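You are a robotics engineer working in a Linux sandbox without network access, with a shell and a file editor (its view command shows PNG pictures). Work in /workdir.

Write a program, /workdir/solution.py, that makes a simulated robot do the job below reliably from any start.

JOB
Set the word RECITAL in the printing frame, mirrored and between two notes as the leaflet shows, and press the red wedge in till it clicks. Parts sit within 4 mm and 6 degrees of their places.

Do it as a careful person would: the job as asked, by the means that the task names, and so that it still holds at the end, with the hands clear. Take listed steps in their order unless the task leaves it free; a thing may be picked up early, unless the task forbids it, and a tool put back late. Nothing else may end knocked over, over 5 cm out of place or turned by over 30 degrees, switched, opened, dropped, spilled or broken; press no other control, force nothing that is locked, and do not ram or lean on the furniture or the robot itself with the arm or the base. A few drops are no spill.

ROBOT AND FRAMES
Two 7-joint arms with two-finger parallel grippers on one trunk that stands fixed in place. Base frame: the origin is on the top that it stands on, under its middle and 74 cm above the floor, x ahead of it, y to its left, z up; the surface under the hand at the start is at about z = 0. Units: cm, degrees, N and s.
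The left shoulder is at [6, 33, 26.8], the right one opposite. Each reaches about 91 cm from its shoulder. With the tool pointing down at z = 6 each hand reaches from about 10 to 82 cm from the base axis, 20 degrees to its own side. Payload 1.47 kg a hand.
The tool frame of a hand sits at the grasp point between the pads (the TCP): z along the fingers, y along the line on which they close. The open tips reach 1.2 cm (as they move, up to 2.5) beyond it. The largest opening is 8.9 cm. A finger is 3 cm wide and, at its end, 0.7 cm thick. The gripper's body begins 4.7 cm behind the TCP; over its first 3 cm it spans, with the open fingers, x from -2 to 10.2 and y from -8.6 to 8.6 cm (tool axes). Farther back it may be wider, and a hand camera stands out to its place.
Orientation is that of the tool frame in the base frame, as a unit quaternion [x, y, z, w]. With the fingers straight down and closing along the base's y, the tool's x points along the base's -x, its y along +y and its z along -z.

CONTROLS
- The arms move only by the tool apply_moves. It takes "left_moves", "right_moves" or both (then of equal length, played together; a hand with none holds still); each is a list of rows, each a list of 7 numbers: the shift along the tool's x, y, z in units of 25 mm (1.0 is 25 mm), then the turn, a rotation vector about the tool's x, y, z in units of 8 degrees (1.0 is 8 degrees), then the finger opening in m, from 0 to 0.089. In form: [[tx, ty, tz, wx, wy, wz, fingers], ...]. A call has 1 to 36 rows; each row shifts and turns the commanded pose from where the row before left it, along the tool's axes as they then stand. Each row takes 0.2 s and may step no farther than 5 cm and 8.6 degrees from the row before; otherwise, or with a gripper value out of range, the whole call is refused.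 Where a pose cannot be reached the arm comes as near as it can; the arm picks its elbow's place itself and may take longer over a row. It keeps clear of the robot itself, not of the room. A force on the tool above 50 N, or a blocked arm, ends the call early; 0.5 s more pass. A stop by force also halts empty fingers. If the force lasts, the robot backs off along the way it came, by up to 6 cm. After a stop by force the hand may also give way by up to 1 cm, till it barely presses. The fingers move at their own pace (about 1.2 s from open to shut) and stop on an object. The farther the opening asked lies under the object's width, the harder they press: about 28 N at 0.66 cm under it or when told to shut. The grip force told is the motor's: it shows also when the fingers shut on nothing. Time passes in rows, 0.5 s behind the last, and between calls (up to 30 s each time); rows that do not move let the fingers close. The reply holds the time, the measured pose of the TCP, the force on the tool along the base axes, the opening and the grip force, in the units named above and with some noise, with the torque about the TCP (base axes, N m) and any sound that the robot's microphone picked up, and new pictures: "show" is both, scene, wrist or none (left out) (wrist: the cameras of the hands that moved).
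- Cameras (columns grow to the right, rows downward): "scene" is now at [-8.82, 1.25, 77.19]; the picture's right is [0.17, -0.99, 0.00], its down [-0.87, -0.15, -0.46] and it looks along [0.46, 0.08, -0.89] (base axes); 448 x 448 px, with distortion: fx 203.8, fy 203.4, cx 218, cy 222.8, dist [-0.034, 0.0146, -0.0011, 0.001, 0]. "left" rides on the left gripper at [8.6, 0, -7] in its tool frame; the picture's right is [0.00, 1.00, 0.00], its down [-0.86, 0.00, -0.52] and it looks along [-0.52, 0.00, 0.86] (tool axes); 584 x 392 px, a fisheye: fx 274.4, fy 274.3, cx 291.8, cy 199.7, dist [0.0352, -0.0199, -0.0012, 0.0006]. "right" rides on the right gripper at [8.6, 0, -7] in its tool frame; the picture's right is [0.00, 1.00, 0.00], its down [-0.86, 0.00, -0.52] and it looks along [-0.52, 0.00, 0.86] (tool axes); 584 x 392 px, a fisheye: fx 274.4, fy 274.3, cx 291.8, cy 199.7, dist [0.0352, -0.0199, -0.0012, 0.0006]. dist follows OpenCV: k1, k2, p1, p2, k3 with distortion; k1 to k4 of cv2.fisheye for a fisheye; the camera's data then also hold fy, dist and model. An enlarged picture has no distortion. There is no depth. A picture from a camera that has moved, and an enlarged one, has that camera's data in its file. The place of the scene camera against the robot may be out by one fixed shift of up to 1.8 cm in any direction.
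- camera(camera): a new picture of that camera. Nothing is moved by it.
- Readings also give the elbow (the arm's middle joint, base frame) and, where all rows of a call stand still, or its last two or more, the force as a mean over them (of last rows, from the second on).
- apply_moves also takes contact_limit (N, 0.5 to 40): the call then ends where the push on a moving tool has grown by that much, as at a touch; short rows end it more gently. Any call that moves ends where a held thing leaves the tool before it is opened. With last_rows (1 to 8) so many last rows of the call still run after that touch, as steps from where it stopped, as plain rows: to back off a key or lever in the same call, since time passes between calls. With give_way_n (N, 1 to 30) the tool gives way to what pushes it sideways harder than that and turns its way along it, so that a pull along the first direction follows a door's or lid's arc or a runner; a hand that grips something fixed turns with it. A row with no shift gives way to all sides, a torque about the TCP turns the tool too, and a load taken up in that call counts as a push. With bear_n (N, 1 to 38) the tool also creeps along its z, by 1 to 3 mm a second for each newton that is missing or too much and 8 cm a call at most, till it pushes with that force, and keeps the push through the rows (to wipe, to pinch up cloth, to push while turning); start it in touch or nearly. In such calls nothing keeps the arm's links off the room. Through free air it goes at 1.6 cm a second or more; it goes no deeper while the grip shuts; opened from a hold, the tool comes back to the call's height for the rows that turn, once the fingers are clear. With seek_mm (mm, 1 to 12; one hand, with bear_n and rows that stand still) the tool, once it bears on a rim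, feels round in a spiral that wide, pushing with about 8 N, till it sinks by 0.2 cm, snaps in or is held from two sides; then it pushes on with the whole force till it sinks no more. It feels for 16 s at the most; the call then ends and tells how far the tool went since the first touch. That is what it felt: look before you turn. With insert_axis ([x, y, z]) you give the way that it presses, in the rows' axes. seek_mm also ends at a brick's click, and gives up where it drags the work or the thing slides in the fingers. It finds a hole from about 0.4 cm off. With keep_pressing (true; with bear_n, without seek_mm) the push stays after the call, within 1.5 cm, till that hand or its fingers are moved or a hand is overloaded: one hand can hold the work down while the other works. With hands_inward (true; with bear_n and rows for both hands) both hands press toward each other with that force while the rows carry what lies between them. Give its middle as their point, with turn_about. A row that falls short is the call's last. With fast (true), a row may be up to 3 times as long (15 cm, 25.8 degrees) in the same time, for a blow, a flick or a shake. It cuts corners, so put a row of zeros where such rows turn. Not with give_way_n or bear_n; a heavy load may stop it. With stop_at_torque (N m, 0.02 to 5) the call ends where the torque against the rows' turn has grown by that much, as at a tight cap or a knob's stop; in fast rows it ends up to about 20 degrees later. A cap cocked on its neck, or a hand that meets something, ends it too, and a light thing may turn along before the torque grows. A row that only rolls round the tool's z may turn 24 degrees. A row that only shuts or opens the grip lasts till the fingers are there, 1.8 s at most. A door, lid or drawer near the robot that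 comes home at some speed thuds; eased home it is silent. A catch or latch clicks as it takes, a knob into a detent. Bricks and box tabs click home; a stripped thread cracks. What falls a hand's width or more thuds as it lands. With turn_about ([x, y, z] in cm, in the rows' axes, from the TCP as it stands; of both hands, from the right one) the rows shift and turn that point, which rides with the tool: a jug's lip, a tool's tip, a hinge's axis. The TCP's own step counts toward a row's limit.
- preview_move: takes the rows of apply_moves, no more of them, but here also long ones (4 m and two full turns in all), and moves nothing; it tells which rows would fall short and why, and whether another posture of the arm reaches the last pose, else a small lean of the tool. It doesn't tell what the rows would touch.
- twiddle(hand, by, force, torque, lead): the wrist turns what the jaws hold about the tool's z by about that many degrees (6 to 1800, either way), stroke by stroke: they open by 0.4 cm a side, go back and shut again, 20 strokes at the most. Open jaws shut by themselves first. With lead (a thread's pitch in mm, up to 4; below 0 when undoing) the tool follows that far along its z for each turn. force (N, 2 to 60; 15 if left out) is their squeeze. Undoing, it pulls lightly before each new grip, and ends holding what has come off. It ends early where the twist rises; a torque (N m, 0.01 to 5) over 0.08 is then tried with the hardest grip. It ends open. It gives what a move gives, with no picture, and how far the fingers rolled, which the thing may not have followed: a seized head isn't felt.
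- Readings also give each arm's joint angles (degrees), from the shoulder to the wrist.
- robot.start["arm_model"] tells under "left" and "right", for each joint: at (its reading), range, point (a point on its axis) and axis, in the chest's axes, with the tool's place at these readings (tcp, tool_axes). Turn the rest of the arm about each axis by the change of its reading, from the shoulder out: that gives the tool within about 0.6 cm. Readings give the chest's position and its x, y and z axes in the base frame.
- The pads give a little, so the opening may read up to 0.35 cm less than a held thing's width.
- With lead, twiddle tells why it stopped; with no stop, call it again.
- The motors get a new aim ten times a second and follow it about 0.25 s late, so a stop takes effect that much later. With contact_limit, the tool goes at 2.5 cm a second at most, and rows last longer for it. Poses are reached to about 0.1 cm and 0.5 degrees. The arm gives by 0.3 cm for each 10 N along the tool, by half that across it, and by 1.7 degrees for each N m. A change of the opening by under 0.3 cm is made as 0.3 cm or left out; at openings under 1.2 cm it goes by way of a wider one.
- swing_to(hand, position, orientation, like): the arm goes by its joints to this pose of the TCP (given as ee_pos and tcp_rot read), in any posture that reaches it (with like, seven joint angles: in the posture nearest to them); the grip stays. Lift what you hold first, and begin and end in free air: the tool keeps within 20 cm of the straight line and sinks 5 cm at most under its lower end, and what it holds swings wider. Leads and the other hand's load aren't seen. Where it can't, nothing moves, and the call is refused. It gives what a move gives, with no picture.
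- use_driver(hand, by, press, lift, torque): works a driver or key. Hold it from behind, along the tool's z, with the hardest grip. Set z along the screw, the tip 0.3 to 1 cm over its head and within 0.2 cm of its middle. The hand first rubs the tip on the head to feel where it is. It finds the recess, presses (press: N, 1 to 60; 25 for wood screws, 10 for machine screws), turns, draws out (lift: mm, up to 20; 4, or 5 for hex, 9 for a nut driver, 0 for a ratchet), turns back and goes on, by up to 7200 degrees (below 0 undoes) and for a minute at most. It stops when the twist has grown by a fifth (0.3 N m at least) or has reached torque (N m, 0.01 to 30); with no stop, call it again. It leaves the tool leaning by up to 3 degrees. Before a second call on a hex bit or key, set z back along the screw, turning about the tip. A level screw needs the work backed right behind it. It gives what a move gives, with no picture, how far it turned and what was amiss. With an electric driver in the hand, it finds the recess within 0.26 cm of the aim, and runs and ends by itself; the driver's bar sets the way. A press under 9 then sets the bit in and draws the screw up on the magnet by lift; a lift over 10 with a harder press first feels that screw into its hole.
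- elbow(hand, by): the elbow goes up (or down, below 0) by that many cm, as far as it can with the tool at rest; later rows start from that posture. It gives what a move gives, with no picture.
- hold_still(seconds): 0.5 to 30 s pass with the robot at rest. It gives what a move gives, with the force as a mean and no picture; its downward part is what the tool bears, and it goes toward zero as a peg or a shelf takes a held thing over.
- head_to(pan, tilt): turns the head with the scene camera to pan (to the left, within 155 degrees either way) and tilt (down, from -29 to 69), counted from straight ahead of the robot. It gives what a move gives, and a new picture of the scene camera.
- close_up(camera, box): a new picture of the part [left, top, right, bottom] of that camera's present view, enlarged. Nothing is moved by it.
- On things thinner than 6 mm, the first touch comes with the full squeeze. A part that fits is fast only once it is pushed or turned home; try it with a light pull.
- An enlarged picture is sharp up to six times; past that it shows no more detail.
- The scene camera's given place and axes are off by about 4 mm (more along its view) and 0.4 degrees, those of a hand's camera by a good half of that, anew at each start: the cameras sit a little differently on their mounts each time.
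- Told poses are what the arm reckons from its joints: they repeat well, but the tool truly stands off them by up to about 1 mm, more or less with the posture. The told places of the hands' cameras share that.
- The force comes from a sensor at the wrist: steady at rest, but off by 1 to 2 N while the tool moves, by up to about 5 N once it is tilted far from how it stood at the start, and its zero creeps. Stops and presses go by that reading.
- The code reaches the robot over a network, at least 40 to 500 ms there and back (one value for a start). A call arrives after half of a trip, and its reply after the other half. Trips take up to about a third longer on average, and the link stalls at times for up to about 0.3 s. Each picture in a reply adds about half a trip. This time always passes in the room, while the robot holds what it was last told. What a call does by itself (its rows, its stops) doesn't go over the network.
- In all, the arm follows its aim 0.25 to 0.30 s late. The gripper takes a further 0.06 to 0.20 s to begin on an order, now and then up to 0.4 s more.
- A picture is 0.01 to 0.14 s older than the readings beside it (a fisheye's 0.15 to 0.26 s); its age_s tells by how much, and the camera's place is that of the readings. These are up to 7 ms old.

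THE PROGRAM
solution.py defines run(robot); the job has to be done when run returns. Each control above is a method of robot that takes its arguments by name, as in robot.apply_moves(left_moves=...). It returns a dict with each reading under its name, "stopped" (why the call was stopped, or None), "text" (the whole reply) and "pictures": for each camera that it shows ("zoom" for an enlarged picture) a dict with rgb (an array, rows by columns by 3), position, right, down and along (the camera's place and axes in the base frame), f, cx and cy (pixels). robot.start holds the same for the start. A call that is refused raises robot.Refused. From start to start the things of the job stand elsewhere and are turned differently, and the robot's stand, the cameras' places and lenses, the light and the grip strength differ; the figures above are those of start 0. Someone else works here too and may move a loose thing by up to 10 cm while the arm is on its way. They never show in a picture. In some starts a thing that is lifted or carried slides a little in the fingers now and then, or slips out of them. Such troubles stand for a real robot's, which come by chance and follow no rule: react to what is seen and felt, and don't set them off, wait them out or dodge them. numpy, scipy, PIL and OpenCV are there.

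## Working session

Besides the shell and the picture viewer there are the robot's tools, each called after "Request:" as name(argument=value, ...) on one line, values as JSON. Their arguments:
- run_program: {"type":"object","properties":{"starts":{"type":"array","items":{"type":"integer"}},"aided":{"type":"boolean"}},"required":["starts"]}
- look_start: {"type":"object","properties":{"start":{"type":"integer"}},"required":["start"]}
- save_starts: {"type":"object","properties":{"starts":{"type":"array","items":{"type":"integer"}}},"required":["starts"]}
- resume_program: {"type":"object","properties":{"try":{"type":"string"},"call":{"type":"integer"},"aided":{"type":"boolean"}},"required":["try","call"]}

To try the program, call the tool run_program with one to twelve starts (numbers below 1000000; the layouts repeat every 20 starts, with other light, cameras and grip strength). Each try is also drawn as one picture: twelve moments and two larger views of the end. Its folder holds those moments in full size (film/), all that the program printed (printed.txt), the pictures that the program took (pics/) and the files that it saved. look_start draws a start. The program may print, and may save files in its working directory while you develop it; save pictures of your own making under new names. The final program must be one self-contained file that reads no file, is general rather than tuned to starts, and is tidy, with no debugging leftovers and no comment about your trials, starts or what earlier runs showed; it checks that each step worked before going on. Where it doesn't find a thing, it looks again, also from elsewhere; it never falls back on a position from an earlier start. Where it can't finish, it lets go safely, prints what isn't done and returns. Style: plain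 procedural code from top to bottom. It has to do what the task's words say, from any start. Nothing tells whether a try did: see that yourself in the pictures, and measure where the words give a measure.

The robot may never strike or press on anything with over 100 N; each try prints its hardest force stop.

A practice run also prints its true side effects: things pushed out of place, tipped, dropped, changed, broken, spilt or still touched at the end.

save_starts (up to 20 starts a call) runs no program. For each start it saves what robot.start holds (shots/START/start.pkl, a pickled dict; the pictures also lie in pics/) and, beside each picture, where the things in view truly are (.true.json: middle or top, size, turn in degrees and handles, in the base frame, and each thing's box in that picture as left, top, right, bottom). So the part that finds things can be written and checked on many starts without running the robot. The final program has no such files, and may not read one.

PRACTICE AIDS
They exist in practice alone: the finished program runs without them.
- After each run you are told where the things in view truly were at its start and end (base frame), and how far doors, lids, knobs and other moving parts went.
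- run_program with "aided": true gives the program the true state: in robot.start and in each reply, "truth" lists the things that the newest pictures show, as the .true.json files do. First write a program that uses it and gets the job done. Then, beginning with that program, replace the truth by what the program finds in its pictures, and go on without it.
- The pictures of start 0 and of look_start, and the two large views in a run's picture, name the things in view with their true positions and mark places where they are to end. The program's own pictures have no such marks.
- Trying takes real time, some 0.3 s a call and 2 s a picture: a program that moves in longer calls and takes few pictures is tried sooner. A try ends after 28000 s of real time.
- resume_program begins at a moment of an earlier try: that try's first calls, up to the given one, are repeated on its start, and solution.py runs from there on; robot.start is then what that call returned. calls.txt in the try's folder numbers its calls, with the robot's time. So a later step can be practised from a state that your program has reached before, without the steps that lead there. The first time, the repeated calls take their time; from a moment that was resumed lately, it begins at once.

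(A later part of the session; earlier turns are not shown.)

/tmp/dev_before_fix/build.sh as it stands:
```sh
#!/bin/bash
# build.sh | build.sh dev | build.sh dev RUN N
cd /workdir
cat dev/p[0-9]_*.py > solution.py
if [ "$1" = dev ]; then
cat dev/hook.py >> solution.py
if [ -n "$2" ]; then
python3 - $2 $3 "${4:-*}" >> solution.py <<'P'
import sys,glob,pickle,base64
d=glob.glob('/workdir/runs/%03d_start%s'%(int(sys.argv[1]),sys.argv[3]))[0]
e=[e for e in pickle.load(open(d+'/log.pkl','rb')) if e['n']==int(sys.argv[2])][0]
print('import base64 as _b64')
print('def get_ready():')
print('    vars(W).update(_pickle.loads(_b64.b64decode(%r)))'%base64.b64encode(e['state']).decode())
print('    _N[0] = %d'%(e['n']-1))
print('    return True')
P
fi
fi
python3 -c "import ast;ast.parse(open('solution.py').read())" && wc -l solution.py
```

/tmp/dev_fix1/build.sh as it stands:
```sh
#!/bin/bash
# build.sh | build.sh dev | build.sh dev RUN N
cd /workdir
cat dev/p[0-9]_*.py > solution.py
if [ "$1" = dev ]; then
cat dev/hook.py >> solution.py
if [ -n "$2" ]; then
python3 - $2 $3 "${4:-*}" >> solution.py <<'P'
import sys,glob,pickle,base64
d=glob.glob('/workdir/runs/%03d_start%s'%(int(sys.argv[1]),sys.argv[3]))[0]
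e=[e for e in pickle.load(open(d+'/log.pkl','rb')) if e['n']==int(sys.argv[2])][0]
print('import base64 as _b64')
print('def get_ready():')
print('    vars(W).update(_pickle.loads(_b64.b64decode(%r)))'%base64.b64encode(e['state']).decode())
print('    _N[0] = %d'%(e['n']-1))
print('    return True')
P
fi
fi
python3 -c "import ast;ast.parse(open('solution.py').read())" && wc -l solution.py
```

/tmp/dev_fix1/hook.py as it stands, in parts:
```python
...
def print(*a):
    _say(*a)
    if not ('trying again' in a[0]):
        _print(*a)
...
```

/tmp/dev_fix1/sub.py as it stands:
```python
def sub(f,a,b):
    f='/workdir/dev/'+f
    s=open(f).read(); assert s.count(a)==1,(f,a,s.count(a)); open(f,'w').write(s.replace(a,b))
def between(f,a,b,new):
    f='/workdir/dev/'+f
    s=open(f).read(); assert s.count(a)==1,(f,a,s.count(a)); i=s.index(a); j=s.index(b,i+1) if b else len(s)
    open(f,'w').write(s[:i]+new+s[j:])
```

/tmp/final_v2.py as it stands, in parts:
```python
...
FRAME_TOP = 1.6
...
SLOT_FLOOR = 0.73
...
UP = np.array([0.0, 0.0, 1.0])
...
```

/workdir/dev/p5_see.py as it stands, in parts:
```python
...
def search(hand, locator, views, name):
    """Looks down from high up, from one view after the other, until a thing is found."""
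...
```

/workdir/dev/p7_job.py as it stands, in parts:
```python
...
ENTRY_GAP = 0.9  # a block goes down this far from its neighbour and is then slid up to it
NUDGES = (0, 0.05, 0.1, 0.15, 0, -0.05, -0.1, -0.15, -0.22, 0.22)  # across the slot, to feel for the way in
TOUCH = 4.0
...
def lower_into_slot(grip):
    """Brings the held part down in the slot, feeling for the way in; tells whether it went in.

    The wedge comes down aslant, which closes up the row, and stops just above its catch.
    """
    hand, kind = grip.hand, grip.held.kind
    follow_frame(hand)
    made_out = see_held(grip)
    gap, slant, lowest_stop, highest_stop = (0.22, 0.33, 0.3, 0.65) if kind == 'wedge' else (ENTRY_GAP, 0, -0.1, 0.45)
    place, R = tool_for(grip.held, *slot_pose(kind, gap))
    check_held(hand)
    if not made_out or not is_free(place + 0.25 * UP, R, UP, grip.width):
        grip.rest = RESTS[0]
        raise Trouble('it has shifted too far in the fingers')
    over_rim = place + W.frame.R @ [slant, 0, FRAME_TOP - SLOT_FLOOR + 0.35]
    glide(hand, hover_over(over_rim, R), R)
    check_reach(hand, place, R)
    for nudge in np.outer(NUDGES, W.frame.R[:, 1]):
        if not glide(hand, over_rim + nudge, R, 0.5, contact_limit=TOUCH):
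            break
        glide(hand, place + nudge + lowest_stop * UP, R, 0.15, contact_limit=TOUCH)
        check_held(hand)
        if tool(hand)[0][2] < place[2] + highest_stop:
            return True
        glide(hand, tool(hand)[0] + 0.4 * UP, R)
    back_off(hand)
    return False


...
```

View /workdir/v/b.png

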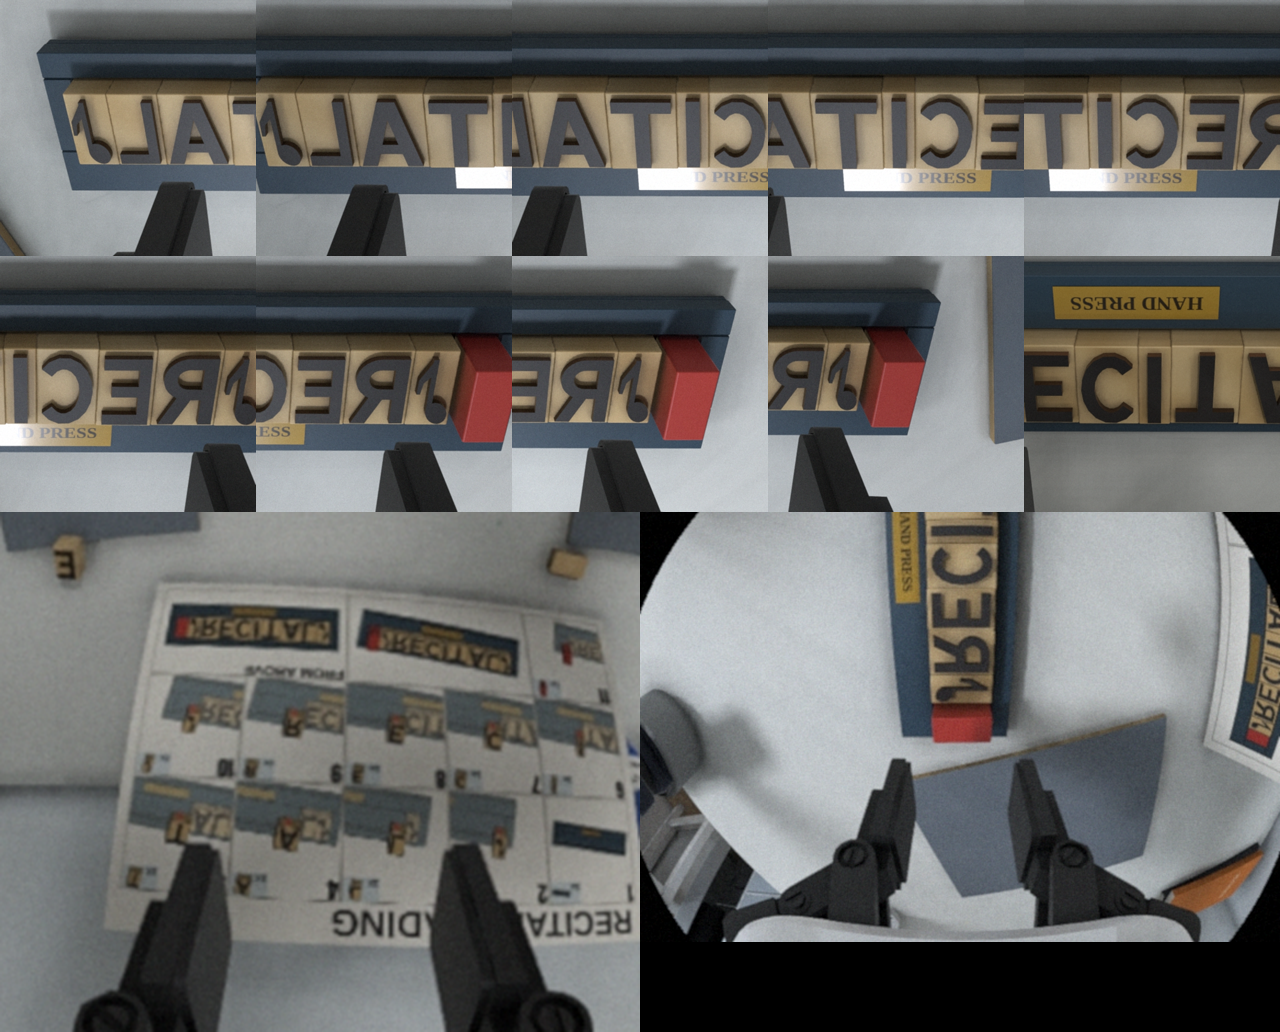

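Request:
run_program(starts=[3001,3102,3204,3305,3407,3508,3610,3711,3812,3919], aided=false)

```text
start 3001: the program ran to its end; ended at 732 s after 541 calls; force stops 0; side effects: none; picture: runs/031_start3001/film.png
truly, at the start (base frame, cm): printing frame middle [16.5, -8.5, 0.8], turned -83.0 degrees; music note block middle [26.5, 25.0, 1.8], turned -15.0 degrees; letter l block middle [22.0, -33.5, 1.8], turned 176.0 degrees; letter a block middle [35.2, 23.6, 1.6], turned 113.0 degrees; letter t block middle [3.0, 21.2, 1.2], turned -172.0 degrees; letter i block middle [30.7, 5.0, 1.2], turned 83.0 degrees; letter c block middle [30.7, -32.5, 1.8], turned 109.0 degrees; letter e block middle [29.2, -44.0, 1.8], turned -173.0 degrees; letter r block middle [19.5, 23.4, 1.8], turned -74.0 degrees; music note block middle [30.7, -26.9, 1.8], turned -109.0 degrees; red locking wedge middle [15.8, -25.5, 1.4], turned 79.0 degrees; type setting leaflet middle [52.6, -21.8, 13.3], turned -87.0 degrees; orange jotter middle [51.5, -66.5, 1.8], turned -95.0 degrees; black jotter middle [51.5, -66.5, 0.6], turned -87.0 degrees; letter f block middle [23.7, 11.5, 1.8], turned -89.0 degrees; second type board middle [23.9, -34.9, 0.3], turned -94.0 degrees
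truly, at the end (base frame, cm): printing frame middle [16.5, -8.5, 0.8], turned -83.0 degrees; music note block middle [18.0, -16.1, 1.9], turned -83.0 degrees; letter l block middle [16.0, -0.9, 1.9], turned -83.0 degrees; letter a block middle [16.3, -3.3, 1.9], turned -83.0 degrees; letter t block middle [16.7, -5.9, 1.9], turned -83.0 degrees; letter i block middle [16.9, -7.8, 1.9], turned 97.0 degrees; letter c block middle [17.2, -9.5, 1.9], turned -83.0 degrees; letter e block middle [17.4, -11.8, 1.9], turned -83.0 degrees; letter r block middle [17.7, -14.0, 1.9], turned -83.0 degrees; music note block middle [15.7, 1.0, 1.9], turned -83.0 degrees; red locking wedge middle [18.2, -17.9, 2.4], turned -82.0 degrees; type setting leaflet middle [52.6, -21.8, 13.3], turned -87.0 degrees
setting the L: the fingers did not close on it; trying again
setting the wedge: it does not enter the slot; trying again
Done: the row is set and the wedge has clicked.

start 3102: the program ran to its end; ended at 673 s after 413 calls; force stops 0; side effects: none; picture: runs/031_start3102/film.png
truly, at the start (base frame, cm): printing frame middle [30.8, -2.7, 0.8], turned 179.0 degrees; music note block middle [39.0, 12.2, 1.8], turned -67.0 degrees; letter l block middle [22.5, -34.1, 1.8], turned 38.0 degrees; letter a block middle [40.3, 24.8, 1.8], turned 109.0 degrees; letter t block middle [16.2, 20.5, 1.2], turned 173.0 degrees; letter i block middle [34.5, 22.3, 1.8], turned -17.0 degrees; letter c block middle [42.3, -33.8, 1.8], turned 86.0 degrees; letter e block middle [39.8, -38.1, 1.8], turned -68.0 degrees; letter r block middle [27.1, 27.2, 1.8], turned 103.0 degrees; music note block middle [36.8, -21.8, 1.8], turned 95.0 degrees; red locking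 wedge middle [31.9, -22.5, 1.4], turned 55.0 degrees; letter f block middle [33.5, 16.5, 1.8], turned -90.0 degrees; type setting leaflet middle [60.2, -8.2, 13.3], turned -102.0 degrees; first type board middle [33.5, 20.5, 0.3], turned -90.0 degrees; second type board middle [33.5, -30.5, 0.3], turned -90.0 degrees; blue paint bottle middle [68.0, 23.1, 7.8], turned -68.0 degrees
truly, at the end (base frame, cm): printing frame middle [30.8, -2.7, 0.8], turned 179.0 degrees; music note block middle [40.3, -3.4, 1.9], turned 179.0 degrees; letter l block middle [38.4, -3.3, 1.9], turned 179.0 degrees; letter a block middle [36.0, -3.3, 1.9], turned 179.0 degrees; letter t block middle [33.3, -3.2, 1.9], turned 179.0 degrees; letter i block middle [31.4, -3.2, 1.9], turned -1.0 degrees; letter c block middle [29.7, -3.2, 1.9], turned 179.0 degrees; letter e block middle [27.4, -3.2, 1.9], turned 179.0 degrees; letter r block middle [25.1, -3.1, 1.9], turned 179.0 degrees; music note block middle [23.1, -3.1, 1.9], turned 179.0 degrees; red locking wedge middle [21.2, -3.1, 2.4], turned -1.0 degrees
Done: the row is set and the wedge has clicked.

start 3204: the program ran to its end; ended at 792 s after 440 calls; force stops 0; side effects: none; picture: runs/031_start3204/film.png
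truly, at the start (base frame, cm): printing frame middle [28.8, -8.3, 0.8], turned -144.0 degrees; music note block middle [30.9, 15.2, 1.8], turned -111.0 degrees; letter l block middle [44.6, -43.7, 1.8], turned 147.0 degrees; letter a block middle [37.9, 7.6, 1.8], turned 87.0 degrees; letter t block middle [20.6, 22.3, 1.5], turned 47.0 degrees; letter i block middle [33.6, 22.9, 1.8], turned 32.0 degrees; letter c block middle [38.9, -29.8, 1.8], turned -125.0 degrees; letter e block middle [40.9, -38.9, 1.8], turned 107.0 degrees; letter r block middle [23.1, 9.2, 1.8], turned -95.0 degrees; music note block middle [27.4, -26.6, 1.2], turned -142.0 degrees; red locking wedge middle [25.1, -32.9, 1.4], turned -116.0 degrees; letter f block middle [33.2, 10.6, 1.8], turned -92.0 degrees; first type board middle [33.3, 14.6, 0.3], turned -92.0 degrees; second type board middle [33.8, -37.5, 0.3], turned -86.0 degrees; type setting leaflet middle [61.1, -17.5, 13.3], turned -82.0 degrees; blue paint bottle middle [68.0, 18.1, 7.8], turned -68.0 degrees
truly, at the end (base frame, cm): printing frame middle [28.8, -8.3, 0.8], turned -144.0 degrees; music note block middle [36.8, -3.1, 1.9], turned -144.0 degrees; letter l block middle [35.3, -4.3, 1.9], turned -144.0 degrees; letter a block middle [33.3, -5.6, 1.9], turned -144.0 degrees; letter t block middle [31.2, -7.3, 1.9], turned -144.0 degrees; letter i block middle [29.6, -8.3, 1.9], turned 36.0 degrees; letter c block middle [28.2, -9.4, 1.9], turned -144.0 degrees; letter e block middle [26.4, -10.7, 1.9], turned -144.0 degrees; letter r block middle [24.5, -12.1, 1.9], turned -144.0 degrees; music note block middle [22.9, -13.3, 1.9], turned -144.0 degrees; red locking wedge middle [21.4, -14.4, 2.4], turned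 37.0 degrees
Done: the row is set and the wedge has clicked.

start 3305: the program ran to its end; ended at 749 s after 490 calls; force stops 0; side effects: none; picture: runs/031_start3305/film.png
truly, at the start (base frame, cm): printing frame middle [21.0, -4.3, 0.8], turned 56.0 degrees; music note block middle [21.0, 29.9, 1.8], turned -160.0 degrees; letter l block middle [23.6, -40.5, 1.7], turned -162.0 degrees; letter a block middle [29.9, 29.6, 1.8], turned 121.0 degrees; letter t block middle [3.1, 21.7, 1.2], turned -37.0 degrees; letter i block middle [18.3, 12.0, 1.8], turned 7.0 degrees; letter c block middle [25.2, -24.4, 1.8], turned 56.0 degrees; letter e block middle [18.3, -39.6, 1.8], turned -128.0 degrees; letter r block middle [29.0, 18.1, 1.8], turned 178.0 degrees; music note block middle [29.3, -34.8, 1.8], turned -151.0 degrees; red locking wedge middle [22.3, -34.2, 1.4], turned -49.0 degrees; closet door middle [-7.3, -76.6, 31.7], slid to 88.0 (shut 0.0, open 88.0); type setting leaflet middle [54.6, -11.9, 13.3], turned -90.0 degrees; blue paint bottle middle [58.0, 23.1, 7.8], turned -68.0 degrees; letter f block middle [23.5, 16.5, 1.8], turned -90.0 degrees; yellow paint bottle middle [56.8, 31.3, 7.8], turned -82.0 degrees
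truly, at the end (base frame, cm): printing frame middle [21.0, -4.3, 0.8], turned 56.0 degrees; music note block middle [24.9, 2.4, 1.9], turned 56.0 degrees; letter l block middle [16.3, -10.4, 1.9], turned 56.0 degrees; letter a block middle [17.7, -8.4, 1.9], turned 56.0 degrees; letter t block middle [19.1, -6.1, 1.9], turned 56.0 degrees; letter i block middle [20.2, -4.5, 1.9], turned 56.0 degrees; letter c block middle [21.2, -3.1, 1.9], turned 56.0 degrees; letter e block middle [22.4, -1.2, 1.9], turned 56.0 degrees; letter r block middle [23.7, 0.7, 1.9], turned 56.0 degrees; music note block middle [15.3, -11.9, 1.9], turned 56.0 degrees; red locking wedge middle [25.9, 3.9, 2.4], turned -124.0 degrees
truly, parts that move: closet door slides from 0 (shut) to 880 (open) mm: 880 at the start, 880 to 880 on the way, 880 at the end
setting the T: the arm found no way; trying again
Done: the row is set and the wedge has clicked.

start 3407: the program ran to its end; ended at 663 s after 395 calls; force stops 0; side effects: none; picture: runs/031_start3407/film.png
truly, at the start (base frame, cm): printing frame middle [25.6, -8.8, 0.8], turned -2.0 degrees; music note block middle [37.9, 14.3, 1.8], turned 110.0 degrees; letter l block middle [24.0, -27.0, 1.8], turned -163.0 degrees; letter a block middle [45.5, 19.7, 1.8], turned -73.0 degrees; letter t block middle [15.6, 21.6, 1.2], turned -18.0 degrees; letter i block middle [23.3, 13.0, 1.2], turned 16.0 degrees; letter c block middle [39.7, -29.8, 1.8], turned -32.0 degrees; letter e block middle [44.0, -40.1, 1.5], turned -121.0 degrees; letter r block middle [37.1, 30.6, 1.8], turned 154.0 degrees; music note block middle [39.7, -18.9, 0.9], turned -88.0 degrees; red locking wedge middle [30.6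, -35.8, 1.4], turned -64.0 degrees; letter f block middle [36.9, 19.8, 1.8], turned -109.0 degrees; first type board middle [38.2, 23.6, 0.3], turned -109.0 degrees; second type board middle [35.4, -30.6, 0.3], turned -82.0 degrees; type setting leaflet middle [62.3, -12.8, 13.3], turned -94.0 degrees; blue paint bottle middle [68.0, 23.1, 7.8], turned -68.0 degrees
truly, at the end (base frame, cm): printing frame middle [25.6, -8.8, 0.8], turned -1.0 degrees; music note block middle [16.2, -8.0, 1.9], turned -1.0 degrees; letter l block middle [18.0, -8.1, 1.9], turned -1.0 degrees; letter a block middle [20.4, -8.2, 1.9], turned -1.0 degrees; letter t block middle [23.1, -8.2, 1.9], turned -1.0 degrees; letter i block middle [25.0, -8.3, 1.9], turned -1.0 degrees; letter c block middle [26.8, -8.3, 1.9], turned -1.0 degrees; letter e block middle [29.0, -8.4, 1.9], turned -1.0 degrees; letter r block middle [31.3, -8.4, 1.9], turned -1.0 degrees; music note block middle [33.4, -8.5, 1.9], turned -2.0 degrees; red locking wedge middle [35.2, -8.5, 2.4], turned -2.0 degrees
Done: the row is set and the wedge has clicked.

start 3508: the program ran to its end; ended at 675 s after 450 calls; force stops 0; side effects: none; picture: runs/031_start3508/film.png
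truly, at the start (base frame, cm): printing frame middle [26.0, 19.0, 0.8], turned -88.0 degrees; music note block middle [37.1, 34.0, 0.9], turned -81.0 degrees; letter l block middle [33.1, 0.1, 1.8], turned 76.0 degrees; letter a block middle [36.7, 45.2, 1.8], turned 59.0 degrees; letter t block middle [6.3, 50.5, 1.2], turned 152.0 degrees; letter i block middle [35.3, 52.0, 1.8], turned 38.0 degrees; letter c block middle [20.0, -10.7, 1.8], turned 142.0 degrees; letter e block middle [41.0, -2.7, 1.4], turned -171.0 degrees; letter r block middle [17.9, 35.3, 1.6], turned 100.0 degrees; music note block middle [37.5, -11.6, 1.8], turned -54.0 degrees; red locking wedge middle [19.7, -4.9, 1.4], turned -174.0 degrees; type setting leaflet middle [57.4, 21.5, 13.3], turned -87.0 degrees; letter f block middle [28.5, 41.5, 1.8], turned -90.0 degrees; first type board middle [28.5, 45.5, 0.3], turned -90.0 degrees; second type board middle [28.5, -5.5, 0.3], turned -90.0 degrees; yellow paint bottle middle [61.8, 56.3, 7.8], turned -82.0 degrees
truly, at the end (base frame, cm): printing frame middle [26.0, 19.0, 0.8], turned -88.0 degrees; music note block middle [26.8, 11.4, 1.9], turned -88.0 degrees; letter l block middle [26.1, 26.7, 1.9], turned -88.0 degrees; letter a block middle [26.3, 24.3, 1.9], turned -88.0 degrees; letter t block middle [26.4, 21.6, 1.9], turned -88.0 degrees; letter i block middle [26.5, 19.7, 1.9], turned -88.0 degrees; letter c block middle [26.5, 18.0, 1.9], turned -88.0 degrees; letter e block middle [26.6, 15.7, 1.9], turned -88.0 degrees; letter r block middle [26.7, 13.4, 1.9], turned -88.0 degrees; music note block middle [26.1, 28.6, 1.9], turned -88.0 degrees; red locking wedge middle [26.9, 9.5, 2.4], turned -88.0 degrees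; closet door middle [-2.3, -51.6, 31.7], slid to 88.0 (shut 0.0, open 88.0)
truly, parts that move: closet door slides from 0 (shut) to 880 (open) mm: 880 at the start, 880 to 880 on the way, 880 at the end
Done: the row is set and the wedge has clicked.

start 3610: the program ran to its end; ended at 544 s after 375 calls; force stops 0; side effects: none; picture: runs/031_start3610/film.png
truly, at the start (base frame, cm): printing frame middle [27.9, -6.3, 0.8], turned 149.0 degrees; music note block middle [37.0, 21.7, 1.8], turned 149.0 degrees; letter l block middle [36.7, -37.0, 1.8], turned 139.0 degrees; letter a block middle [45.0, 17.0, 1.7], turned -140.0 degrees; letter t block middle [16.0, 22.1, 1.2], turned -103.0 degrees; letter i block middle [45.3, 29.5, 1.6], turned 80.0 degrees; letter c block middle [42.6, -21.2, 1.8], turned -131.0 degrees; letter e block middle [45.0, -36.5, 1.7], turned 93.0 degrees; letter r block middle [21.4, 13.6, 1.5], turned 86.0 degrees; music note block middle [25.6, -24.3, 1.8], turned 173.0 degrees; red locking wedge middle [26.1, -32.5, 2.3], turned -87.0 degrees; type setting leaflet middle [61.1, -8.6, 13.3], turned -90.0 degrees; letter f block middle [33.5, 16.5, 1.8], turned -90.0 degrees; first type board middle [33.5, 20.5, 0.3], turned -90.0 degrees; second type board middle [33.1, -28.2, 0.3], turned -87.0 degrees; blue paint bottle middle [68.0, 23.1, 7.8], turned -68.0 degrees
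truly, at the end (base frame, cm): printing frame middle [28.0, -6.3, 0.8], turned 149.0 degrees; music note block middle [35.8, -11.7, 1.9], turned 149.0 degrees; letter l block middle [34.2, -10.8, 1.9], turned 149.0 degrees; letter a block middle [32.2, -9.5, 1.9], turned 149.0 degrees; letter t block middle [29.9, -8.1, 1.9], turned 149.0 degrees; letter i block middle [28.3, -7.1, 1.9], turned -31.0 degrees; letter c block middle [26.7, -6.2, 1.9], turned 149.0 degrees; letter e block middle [24.8, -5.1, 1.9], turned 149.0 degrees; letter r block middle [22.9, -3.9, 1.9], turned 149.0 degrees; music note block middle [21.1, -2.7, 1.9], turned 148.0 degrees; red locking wedge middle [19.6, -1.8, 2.4], turned -31.0 degrees
setting the note: the fingers did not close on it; trying again
Done: the row is set and the wedge has clicked.

start 3711: the program ran to its end; ended at 492 s after 351 calls; force stops 0; side effects: none; picture: runs/031_start3711/film.png
truly, at the start (base frame, cm): printing frame middle [27.2, -3.5, 0.8], turned 55.0 degrees; music note block middle [29.4, 27.4, 1.8], turned -16.0 degrees; letter l block middle [26.6, -26.1, 1.8], turned 171.0 degrees; letter a block middle [43.8, 18.2, 1.8], turned 11.0 degrees; letter t block middle [16.9, 21.1, 1.2], turned -13.0 degrees; letter i block middle [30.4, 12.6, 1.8], turned -48.0 degrees; letter c block middle [39.2, -21.5, 1.8], turned 162.0 degrees; letter e block middle [33.1, -41.0, 1.2], turned 39.0 degrees; letter r block middle [22.2, 11.5, 1.6], turned -20.0 degrees; music note block middle [44.5, -29.2, 1.8], turned -176.0 degrees; red locking wedge middle [28.7, -32.9, 1.4], turned -161.0 degrees; second type board middle [34.4, -27.2, 0.3], turned -87.0 degrees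; type setting leaflet middle [59.4, -4.6, 13.3], turned -93.0 degrees; letter f block middle [33.8, 16.8, 1.8], turned -87.0 degrees; first type board middle [33.5, 20.8, 0.3], turned -87.0 degrees; blue paint bottle middle [68.0, 23.1, 7.8], turned -68.0 degrees
truly, at the end (base frame, cm): printing frame middle [27.2, -3.5, 0.8], turned 55.0 degrees; music note block middle [31.2, 3.1, 1.9], turned 55.0 degrees; letter l block middle [22.4, -9.5, 1.9], turned 55.0 degrees; letter a block middle [23.8, -7.5, 1.9], turned 55.0 degrees; letter t block middle [25.4, -5.3, 1.9], turned 55.0 degrees; letter i block middle [26.4, -3.7, 1.9], turned 55.0 degrees; letter c block middle [27.4, -2.3, 1.9], turned 55.0 degrees; letter e block middle [28.7, -0.5, 1.9], turned 55.0 degrees; letter r block middle [30.0, 1.4, 1.9], turned 55.0 degrees; music note block middle [21.4, -11.0, 1.9], turned 55.0 degrees; red locking wedge middle [32.2, 4.6, 2.4], turned -125.0 degrees
Done: the row is set and the wedge has clicked.

start 3812: the program ran to its end; ended at 737 s after 444 calls; force stops 0; side effects: none; picture: runs/031_start3812/film.png
truly, at the start (base frame, cm): printing frame middle [20.3, -8.9, 0.8], turned 125.0 degrees; music note block middle [36.0, 6.1, 1.8], turned -112.0 degrees; letter l block middle [32.7, -44.4, 1.8], turned -6.0 degrees; letter a block middle [40.6, 12.2, 1.5], turned 175.0 degrees; letter t block middle [6.8, 20.9, 1.2], turned -63.0 degrees; letter i block middle [33.3, 23.4, 1.8], turned -70.0 degrees; letter c block middle [27.6, -25.0, 1.6], turned 146.0 degrees; letter e block middle [25.9, -37.9, 1.8], turned 98.0 degrees; letter r block middle [19.4, 8.7, 1.8], turned -70.0 degrees; music note block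 middle [19.6, -24.7, 1.6], turned -18.0 degrees; red locking wedge middle [25.1, -32.6, 1.4], turned 77.0 degrees; type setting leaflet middle [54.8, -16.4, 13.3], turned -87.0 degrees; letter f block middle [28.5, 11.5, 1.8], turned -90.0 degrees; second type board middle [28.1, -35.2, 0.3], turned -93.0 degrees; orange jotter middle [56.5, -66.5, 1.8], turned -95.0 degrees; black jotter middle [56.5, -66.5, 0.6], turned -87.0 degrees
truly, at the end (base frame, cm): printing frame middle [20.3, -8.9, 0.8], turned 125.0 degrees; music note block middle [25.4, -16.9, 1.9], turned 125.0 degrees; letter l block middle [24.3, -15.5, 1.9], turned 125.0 degrees; letter a block middle [22.9, -13.5, 1.9], turned 125.0 degrees; letter t block middle [21.4, -11.3, 1.9], turned 125.0 degrees; letter i block middle [20.3, -9.7, 1.9], turned -55.0 degrees; letter c block middle [19.3, -8.3, 1.9], turned 125.0 degrees; letter e block middle [18.0, -6.5, 1.9], turned 125.0 degrees; letter r block middle [16.7, -4.6, 1.9], turned 125.0 degrees; music note block middle [15.5, -2.8, 1.9], turned 125.0 degrees; red locking wedge middle [14.4, -1.4, 2.4], turned -55.0 degrees
finding the work: the arm found no way; trying again
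Done: the row is set and the wedge has clicked.

start 3919: the program ran to its end; ended at 660 s after 455 calls; force stops 0; side effects: none; picture: runs/031_start3919/film.png
truly, at the start (base frame, cm): printing frame middle [22.7, 15.0, 0.8], turned -168.0 degrees; music note block middle [29.5, 36.7, 1.8], turned -43.0 degrees; letter l block middle [28.3, -10.1, 1.8], turned -123.0 degrees; letter a block middle [17.5, 35.5, 1.7], turned 28.0 degrees; letter t block middle [6.3, 57.6, 1.2], turned -91.0 degrees; letter i block middle [37.7, 52.7, 1.8], turned 148.0 degrees; letter c block middle [29.0, 3.6, 1.8], turned -108.0 degrees; letter e block middle [37.7, -4.1, 1.8], turned 156.0 degrees; letter r block middle [23.2, 37.2, 1.8], turned -173.0 degrees; music note block middle [20.7, -13.4, 1.8], turned 122.0 degrees; red locking wedge middle [20.9, -3.7, 1.4], turned 178.0 degrees; type setting leaflet middle [54.3, 13.9, 13.3], turned -83.0 degrees; second type board middle [28.5, -5.5, 0.3], turned -90.0 degrees; first type board middle [28.5, 45.5, 0.3], turned -90.0 degrees; letter f block middle [28.5, 41.5, 1.8], turned -90.0 degrees
truly, at the end (base frame, cm): printing frame middle [22.7, 15.0, 0.8], turned -168.0 degrees; music note block middle [32.1, 16.5, 1.9], turned -168.0 degrees; letter l block middle [30.3, 16.2, 1.9], turned -168.0 degrees; letter a block middle [27.9, 15.7, 1.9], turned -168.0 degrees; letter t block middle [25.3, 15.1, 1.9], turned -168.0 degrees; letter i block middle [23.5, 14.7, 1.9], turned 12.0 degrees; letter c block middle [21.7, 14.3, 1.9], turned -168.0 degrees; letter e block middle [19.6, 13.8, 1.9], turned -168.0 degrees; letter r block middle [17.3, 13.3, 1.9], turned -168.0 degrees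; music note block middle [15.3, 12.9, 1.9], turned -168.0 degrees; red locking wedge middle [13.5, 12.5, 2.4], turned -168.0 degrees; closet door middle [-2.3, -51.6, 31.7], slid to 88.0 (shut 0.0, open 88.0)
truly, parts that move: closet door slides from 0 (shut) to 880 (open) mm: 880 at the start, 880 to 880 on the way, 880 at the end
setting the T: the fingers did not close on it; trying again
Done: the row is set and the wedge has clicked.
```

```bash
cd /workdir; cat > /tmp/ends2.txt <<'E'
3001 16.5 -8.5 -83 | 15.7 1.0 -83, 16.0 -0.9 -83, 16.3 -3.3 -83, 16.7 -5.9 -83, 16.9 -7.8 97, 17.2 -9.5 -83, 17.4 -11.8 -83, 17.7 -14.0 -83, 18.0 -16.1 -83, 18.2 -17.9 -82
3102 30.8 -2.7 179 | 40.3 -3.4 179, 38.4 -3.3 179, 36.0 -3.3 179, 33.3 -3.2 179, 31.4 -3.2 -1, 29.7 -3.2 179, 27.4 -3.2 179, 25.1 -3.1 179, 23.1 -3.1 179, 21.2 -3.1 -1
3204 28.8 -8.3 -144 | 36.8 -3.1 -144, 35.3 -4.3 -144, 33.3 -5.6 -144, 31.2 -7.3 -144, 29.6 -8.3 36, 28.2 -9.4 -144, 26.4 -10.7 -144, 24.5 -12.1 -144, 22.9 -13.3 -144, 21.4 -14.4 37
3305 21.0 -4.3 56 | 15.3 -11.9 56, 16.3 -10.4 56, 17.7 -8.4 56, 19.1 -6.1 56, 20.2 -4.5 56, 21.2 -3.1 56, 22.4 -1.2 56, 23.7 0.7 56, 24.9 2.4 56, 25.9 3.9 -124
3407 25.6 -8.8 -1 | 16.2 -8.0 -1, 18.0 -8.1 -1, 20.4 -8.2 -1, 23.1 -8.2 -1, 25.0 -8.3 -1, 26.8 -8.3 -1, 29.0 -8.4 -1, 31.3 -8.4 -1, 33.4 -8.5 -2, 35.2 -8.5 -2
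3508 26.0 19.0 -88 | 26.1 28.6 -88, 26.1 26.7 -88, 26.3 24.3 -88, 26.4 21.6 -88, 26.5 19.7 -88, 26.5 18.0 -88, 26.6 15.7 -88, 26.7 13.4 -88, 26.8 11.4 -88, 26.9 9.5 -88
3610 28.0 -6.3 149 | 35.8 -11.7 149, 34.2 -10.8 149, 32.2 -9.5 149, 29.9 -8.1 149, 28.3 -7.1 -31, 26.7 -6.2 149, 24.8 -5.1 149, 22.9 -3.9 149, 21.1 -2.7 148, 19.6 -1.8 -31
3711 27.2 -3.5 55 | 21.4 -11.0 55, 22.4 -9.5 55, 23.8 -7.5 55, 25.4 -5.3 55, 26.4 -3.7 55, 27.4 -2.3 55, 28.7 -0.5 55, 30.0 1.4 55, 31.2 3.1 55, 32.2 4.6 -125
3812 20.3 -8.9 125 | 25.4 -16.9 125, 24.3 -15.5 125, 22.9 -13.5 125, 21.4 -11.3 125, 20.3 -9.7 -55, 19.3 -8.3 125, 18.0 -6.5 125, 16.7 -4.6 125, 15.5 -2.8 125, 14.4 -1.4 -55
3919 22.7 15.0 -168 | 32.1 16.5 -168, 30.3 16.2 -168, 27.9 15.7 -168, 25.3 15.1 -168, 23.5 14.7 12, 21.7 14.3 -168, 19.6 13.8 -168, 17.3 13.3 -168, 15.3 12.9 -168, 13.5 12.5 -168
E
python3 - <<'E'
import numpy as np
np.set_printoptions(precision=2,suppress=True,linewidth=200)
w=np.array([1.7,2.0,2.8,2.6,1.2,2.3,2.2,2.4,1.7,1.6])
tight=-10.35+np.cumsum(w)-w/2; tight[-1]=9.55
for l in open('/tmp/ends2.txt'):
    a,b=l.split('|'); s,x,y,h=a.split(); x,y,h=float(x),float(y),float(h)
    P=np.array([[float(v) for v in p.split()] for p in b.split(',')])
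    c,si=np.cos(np.radians(h)),np.sin(np.radians(h))
    loc=(P[:,:2]-[x,y])@np.array([[c,-si],[si,c]])
    dy=(P[:,2]-h+180)%360-180; dy[[4,9]]=(dy[[4,9]]+90)%180-90
    print(s,'along %.2f'%abs(loc[:,0]-tight).max(),'across %.2f'%abs(loc[:,1]-0.5).max(),'turn',abs(dy).max())
E
sed -n '385,470p' runs/031_start3001/calls.txt | cut -c1-170; ls runs/031_start3001/pics/*.png | tail -32 | xargs -n1 basename | tr '\n' ' '
```

```text
3001 along 0.06 across 0.14 turn 1.0
3102 along 0.04 across 0.07 turn 0.0
3204 along 0.06 across 0.10 turn 1.0
3305 along 0.04 across 0.07 turn 0.0
3407 along 0.09 across 0.14 turn 1.0
3508 along 0.09 across 0.13 turn 0.0
3610 along 0.07 across 0.16 turn 1.0
3711 along 0.05 across 0.06 turn 0.0
3812 along 0.06 across 0.09 turn 0.0
3919 along 0.07 across 0.10 turn 0.0
385 552.6 s apply_moves
386 555.0 s apply_moves
387 556.1 s apply_moves
388 557.7 s apply_moves
389 559.3 s apply_moves
390 561.5 s swing_to
391 563.8 s swing_to
392 564.9 s hold_still
393 567.0 s swing_to
394 568.4 s swing_to
395 569.4 s hold_still
396 569.5 s close_up
397 571.4 s apply_moves
398 571.4 s preview_move
399 575.2 s apply_moves
400 576.5 s apply_moves
401 578.5 s apply_moves
402 580.3 s swing_to
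403 581.3 s hold_still
404 581.4 s camera
405 581.5 s close_up
406 583.2 s apply_moves
407 583.2 s preview_move
408 585.8 s apply_moves
409 587.6 s apply_moves
410 588.4 s apply_moves
411 589.3 s apply_moves
412 591.1 s apply_moves
413 591.9 s apply_moves
414 592.6 s apply_moves
415 594.4 s apply_moves
416 595.1 s apply_moves
417 595.9 s apply_moves
418 597.8 s apply_moves
419 598.6 s apply_moves
420 599.4 s apply_moves
421 601.2 s apply_moves
422 602.0 s apply_moves
423 602.7 s apply_moves
424 604.4 s apply_moves
425 605.1 s apply_moves
426 605.9 s apply_moves
427 607.9 s apply_moves
428 608.6 s apply_moves
429 609.4 s apply_moves
430 611.3 s apply_moves
431 612.1 s apply_moves
432 612.8 s apply_moves
433 614.6 s apply_moves
434 615.4 s apply_moves
435 616.2 s apply_moves
436 618.1 s apply_moves
437 618.8 s apply_moves
438 620.0 s apply_moves
439 620.0 s camera
440 620.2 s close_up
441 621.1 s apply_moves
442 621.1 s preview_move
443 623.5 s apply_moves
444 625.1 s apply_moves
445 625.9 s apply_moves
446 626.6 s apply_moves
447 628.4 s apply_moves
448 629.1 s apply_moves
449 629.9 s apply_moves
450 631.9 s apply_moves
451 632.6 s apply_moves
452 633.4 s apply_moves
453 635.2 s apply_moves
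454 636.0 s apply_moves
455 636.8 s apply_moves
456 638.3 s apply_moves
457 639.0 s apply_moves
458 639.8 s apply_moves
459 641.8 s apply_moves
460 642.5 s apply_moves
461 643.3 s apply_moves
462 645.2 s apply_moves
463 646.0 s apply_moves
464 646.8 s apply_moves
465 648.6 s apply_moves
466 649.4 s apply_moves
467 650.1 s apply_moves
468 652.1 s apply_moves
469 652.9 s apply_moves
470 653.7 s apply_moves
349_zoom.png 358_zoom.png 366_zoom.png 376_left.png 377_zoom.png 382_left.png 383_zoom.png 391_zoom.png 399_zoom.png 408_zoom.png 411_zoom.png 420_zoom.png 443_zoom.png 451_left.png 452_zoom.png 488_left.png 489_zoom.png 534_zoom.png 542_left.png 543_zoom.png 551_zoom.png 554_left.png 581_zoom.png 582_zoom.png 583_zoom.png 584_zoom.png 585_zoom.png 586_zoom.png 587_zoom.png 588_zoom.png 589_zoom.png 590_zoom.png 
```

```bash
cd /workdir; python3 - <<'E'
from PIL import Image, ImageDraw
d='runs/031_start3001/pics/'
fs=['443_zoom','452_zoom','489_zoom','534_zoom','543_zoom','551_zoom']
W=Image.new('RGB',(1260,840))
for i,f in enumerate(fs):
    im=Image.open(d+f+'.png').convert('RGB').resize((420,420)); ImageDraw.Draw(im).text((5,5),f,fill='yellow'); W.paste(im,(420*(i%3),420*(i//3)))
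W.save('v/b.png')
E
cat runs/031_start3001/pics/452_zoom.json; echo; cat runs/031_start3001/pics/543_zoom.json
```

```text
{"position": [19.28, -26.41, 18.28], "right": [-0.9914, -0.131, 0.0043], "down": [-0.1096, 0.8463, 0.5212], "along": [-0.072, 0.5163, -0.8534], "f": 971.1, "cx": 299.1, "cy": 133.4, "age_s": 0.226}
{"position": [19.21, -26.35, 18.37], "right": [-0.9916, -0.13, -0.0005], "down": [-0.1116, 0.8489, 0.5165], "along": [-0.0667, 0.5121, -0.8563], "f": 971.1, "cx": 299.1, "cy": 133.4, "age_s": 0.231}
```

View /workdir/v/b.png

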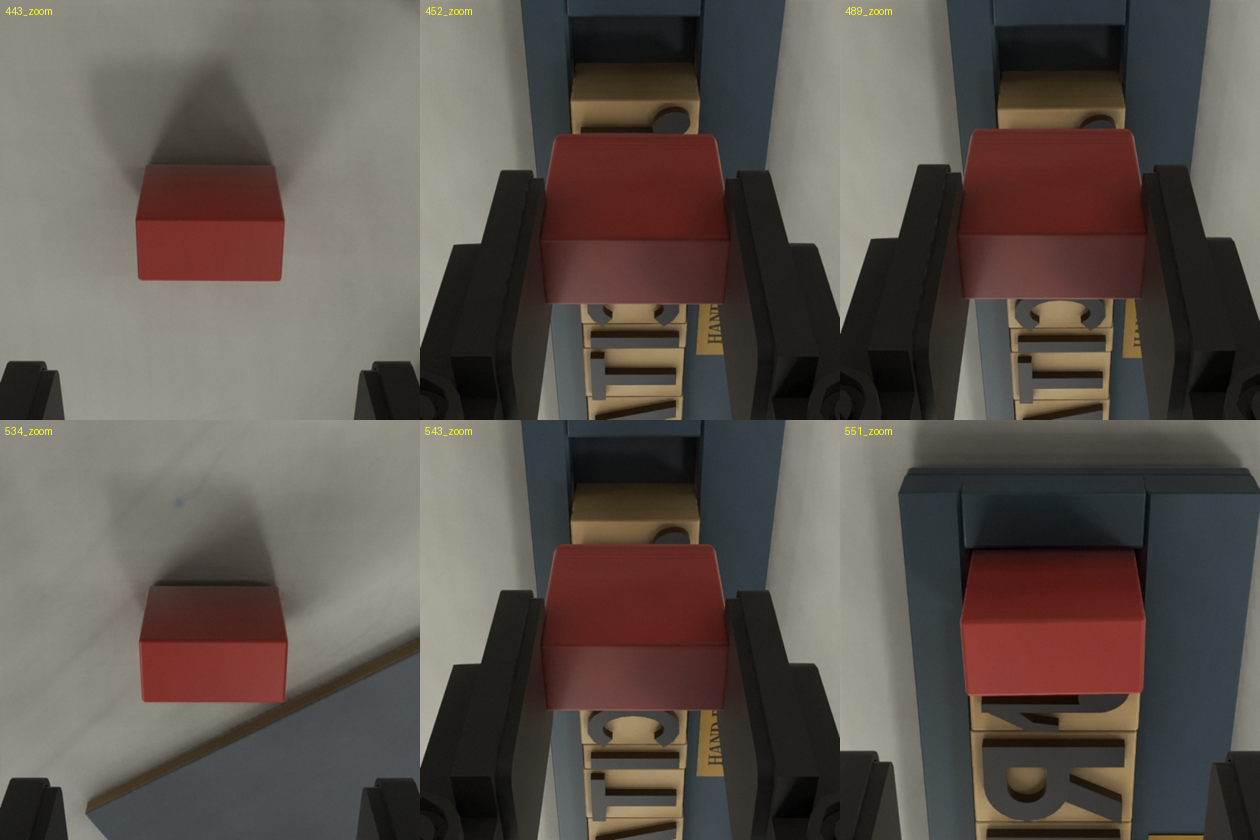

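```bash
cd /workdir; cat > solution.py <<'E'
import numpy as np
def run(robot):
    s = robot.start
    print(s['stopped'], s['left_ee_pos'], s['left_wrist_force'])
    r = robot.camera(camera='left')
    for t in r.get('truth') or []:
        if 'wedge' in t['name'] or 'frame' in t['name'] or 'note' in t['name']:
            print(t['name'], t.get('centre'), t.get('yaw'), t.get('tilt'))
E
```

```text
(no output)
```

Request:
resume_program(try="031_start3001", call=409, aided=true)

```text
start 3001: the program ran to its end; ended at 588 s after 1 calls; force stops 0; side effects: type wedge is still touched; picture: runs/032_start3001/film.png
truly, at the start (base frame, cm): printing frame middle [16.5, -8.5, 0.8], turned -83.0 degrees; music note block middle [26.5, 25.0, 1.8], turned -15.0 degrees; letter l block middle [22.0, -33.5, 1.8], turned 176.0 degrees; letter a block middle [35.2, 23.6, 1.6], turned 113.0 degrees; letter t block middle [3.0, 21.2, 1.2], turned -172.0 degrees; letter i block middle [30.7, 5.0, 1.2], turned 83.0 degrees; letter c block middle [30.7, -32.5, 1.8], turned 109.0 degrees; letter e block middle [29.2, -44.0, 1.8], turned -173.0 degrees; letter r block middle [19.5, 23.4, 1.8], turned -74.0 degrees; music note block middle [30.7, -26.9, 1.8], turned -109.0 degrees; red locking wedge middle [15.8, -25.5, 1.4], turned 79.0 degrees; type setting leaflet middle [52.6, -21.8, 13.3], turned -87.0 degrees; orange jotter middle [51.5, -66.5, 1.8], turned -95.0 degrees; black jotter middle [51.5, -66.5, 0.6], turned -87.0 degrees; letter f block middle [23.7, 11.5, 1.8], turned -89.0 degrees; second type board middle [23.9, -34.9, 0.3], turned -94.0 degrees
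truly, at the end (base frame, cm): printing frame middle [16.5, -8.5, 0.8], turned -83.0 degrees; music note block middle [18.0, -16.1, 1.9], turned -82.0 degrees; letter l block middle [16.0, -0.9, 1.9], turned -83.0 degrees; letter a block middle [16.3, -3.3, 1.9], turned -83.0 degrees; letter t block middle [16.7, -5.9, 1.9], turned -83.0 degrees; letter i block middle [16.9, -7.8, 1.9], turned 98.0 degrees; letter c block middle [17.2, -9.5, 1.9], turned -82.0 degrees; letter e block middle [17.4, -11.7, 1.9], turned -82.0 degrees; letter r block middle [17.7, -14.0, 1.9], turned -82.0 degrees; music note block middle [15.7, 1.0, 1.9], turned -83.0 degrees; red locking wedge middle [18.3, -18.4, 3.3], turned -83.0 degrees; second type board middle [23.9, -34.9, 0.3], turned -94.0 degrees; letter f block middle [23.7, 11.5, 1.8], turned -89.0 degrees; type setting leaflet middle [52.6, -21.8, 13.3], turned -87.0 degrees; first type board middle [23.6, 15.5, 0.3], turned -89.0 degrees
stopped in row 6 (left hand): the force on the tool changed by as much as was asked; the commanded pose now lies on the row's line, as far along as the tool got [18.34, -18.26, 6.37] [0.2, 0.0, 0.3]
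printing frame [16.5, -8.5, 0.8] -83.0 0
music note block [18.0, -16.1, 1.9] -82.0 0
music note block [15.7, 1.0, 1.9] -83.0 0
red locking wedge [18.3, -18.4, 3.3] -83.0 0
```

```bash
cd /workdir; cp /tmp/final_v2.py solution.py; wc -l solution.py
```

```text
1677 solution.py
```

```bash
cd /workdir; grep -n "lowered" dev/hook.py | cut -c1-300; python3 - <<'E'
import glob,re,numpy as np
E=[]
for f in sorted(glob.glob('runs/0*/diag.txt')):
    if int(f[5:8])<14: continue
    fr=None
    for l in open(f):
        m=re.search(r'frame \(array\(\[\s*([-\d.]+),\s*([-\d.]+)\s*\]\), \'([-\d.]+)\'\).*TRUE \[([-\d.]+), ([-\d.]+)',l)
        if m: fr=[float(v) for v in m.groups()]
        m=re.search(r'held True.* wedge \[\s*([-\d.]+)\s+([-\d.]+)\s+([-\d.]+)\s*\].*TRUE \[([-\d.]+), ([-\d.]+), ([-\d.]+)',l)
        if m and fr:
            v=[float(x) for x in m.groups()]
            u=np.array([np.cos(np.radians(fr[2])),np.sin(np.radians(fr[2]))])
            e=(np.array(v[3:5])-v[:2])@u; ef=(np.array(fr[3:5])-fr[:2])@u
            E.append((e,ef,e-ef,v[5]-v[2]))
E=np.array(E); np.set_printoptions(precision=2,suppress=True,linewidth=200)
print(len(E),E.mean(0),E.std(0)); print(np.sort(E[:,2]))
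E
```

```text
81:_wrap('lower_into_slot', lambda r, g: _say('lowered', r, (tool(g.hand)[0] - tool_for(g.held, *slot_pose(g.held.kind))[0]) @ W.frame.R, 'z %.2f' % tool(g.hand)[0][2], W.now[g.hand + '_wrist_force']))
31 [-0.04  0.01 -0.06  0.04] [0.12 0.09 0.1  0.04]
[-0.26 -0.25 -0.22 -0.19 -0.16 -0.16 -0.13 -0.12 -0.12 -0.11 -0.1  -0.09 -0.08 -0.07 -0.07 -0.07 -0.04 -0.04 -0.04 -0.03 -0.03 -0.01  0.02  0.02  0.03  0.03  0.03  0.05  0.09  0.13  0.14]
```

```bash
cd /workdir; cat > /tmp/e2.py <<'E'
import sys; sys.path.insert(0,'dev')
from sub import sub
f='p7_job.py'
sub(f,"    The wedge comes down aslant, which closes up the row, and stops just above its catch.\n","    The wedge stops just above its catch.\n")
sub(f,"    gap, slant, lowest_stop, highest_stop = (0.22, 0.33, 0.3, 0.65) if kind == 'wedge' else (ENTRY_GAP, 0, -0.1, 0.45)\n",
      "    gap, lowest_stop, highest_stop = (WEDGE_GAP, 0.3, 0.65) if kind == 'wedge' else (ENTRY_GAP, -0.1, 0.45)\n")
sub(f,"place + W.frame.R @ [slant, 0, FRAME_TOP - SLOT_FLOOR + 0.35]","place + (FRAME_TOP - SLOT_FLOOR + 0.35) * UP")
sub(f,"NUDGES = (","WEDGE_GAP = 0.22  # the wedge's seat lies this far from a closed-up row\nNUDGES = (")
E
python3 /tmp/e2.py; dev/build.sh; diff /tmp/final_v2.py solution.py; awk 'length>120{print FILENAME": "FNR}' solution.py; cp solution.py /tmp/final_v3.py
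```

```text
1678 solution.py
1361a1362
> WEDGE_GAP = 0.22  # the wedge's seat lies this far from a closed-up row
1508c1509
<     The wedge comes down aslant, which closes up the row, and stops just above its catch.
---
>     The wedge stops just above its catch.
1513c1514
<     gap, slant, lowest_stop, highest_stop = (0.22, 0.33, 0.3, 0.65) if kind == 'wedge' else (ENTRY_GAP, 0, -0.1, 0.45)
---
>     gap, lowest_stop, highest_stop = (WEDGE_GAP, 0.3, 0.65) if kind == 'wedge' else (ENTRY_GAP, -0.1, 0.45)
1519c1520
<     over_rim = place + W.frame.R @ [slant, 0, FRAME_TOP - SLOT_FLOOR + 0.35]
---
>     over_rim = place + (FRAME_TOP - SLOT_FLOOR + 0.35) * UP
```

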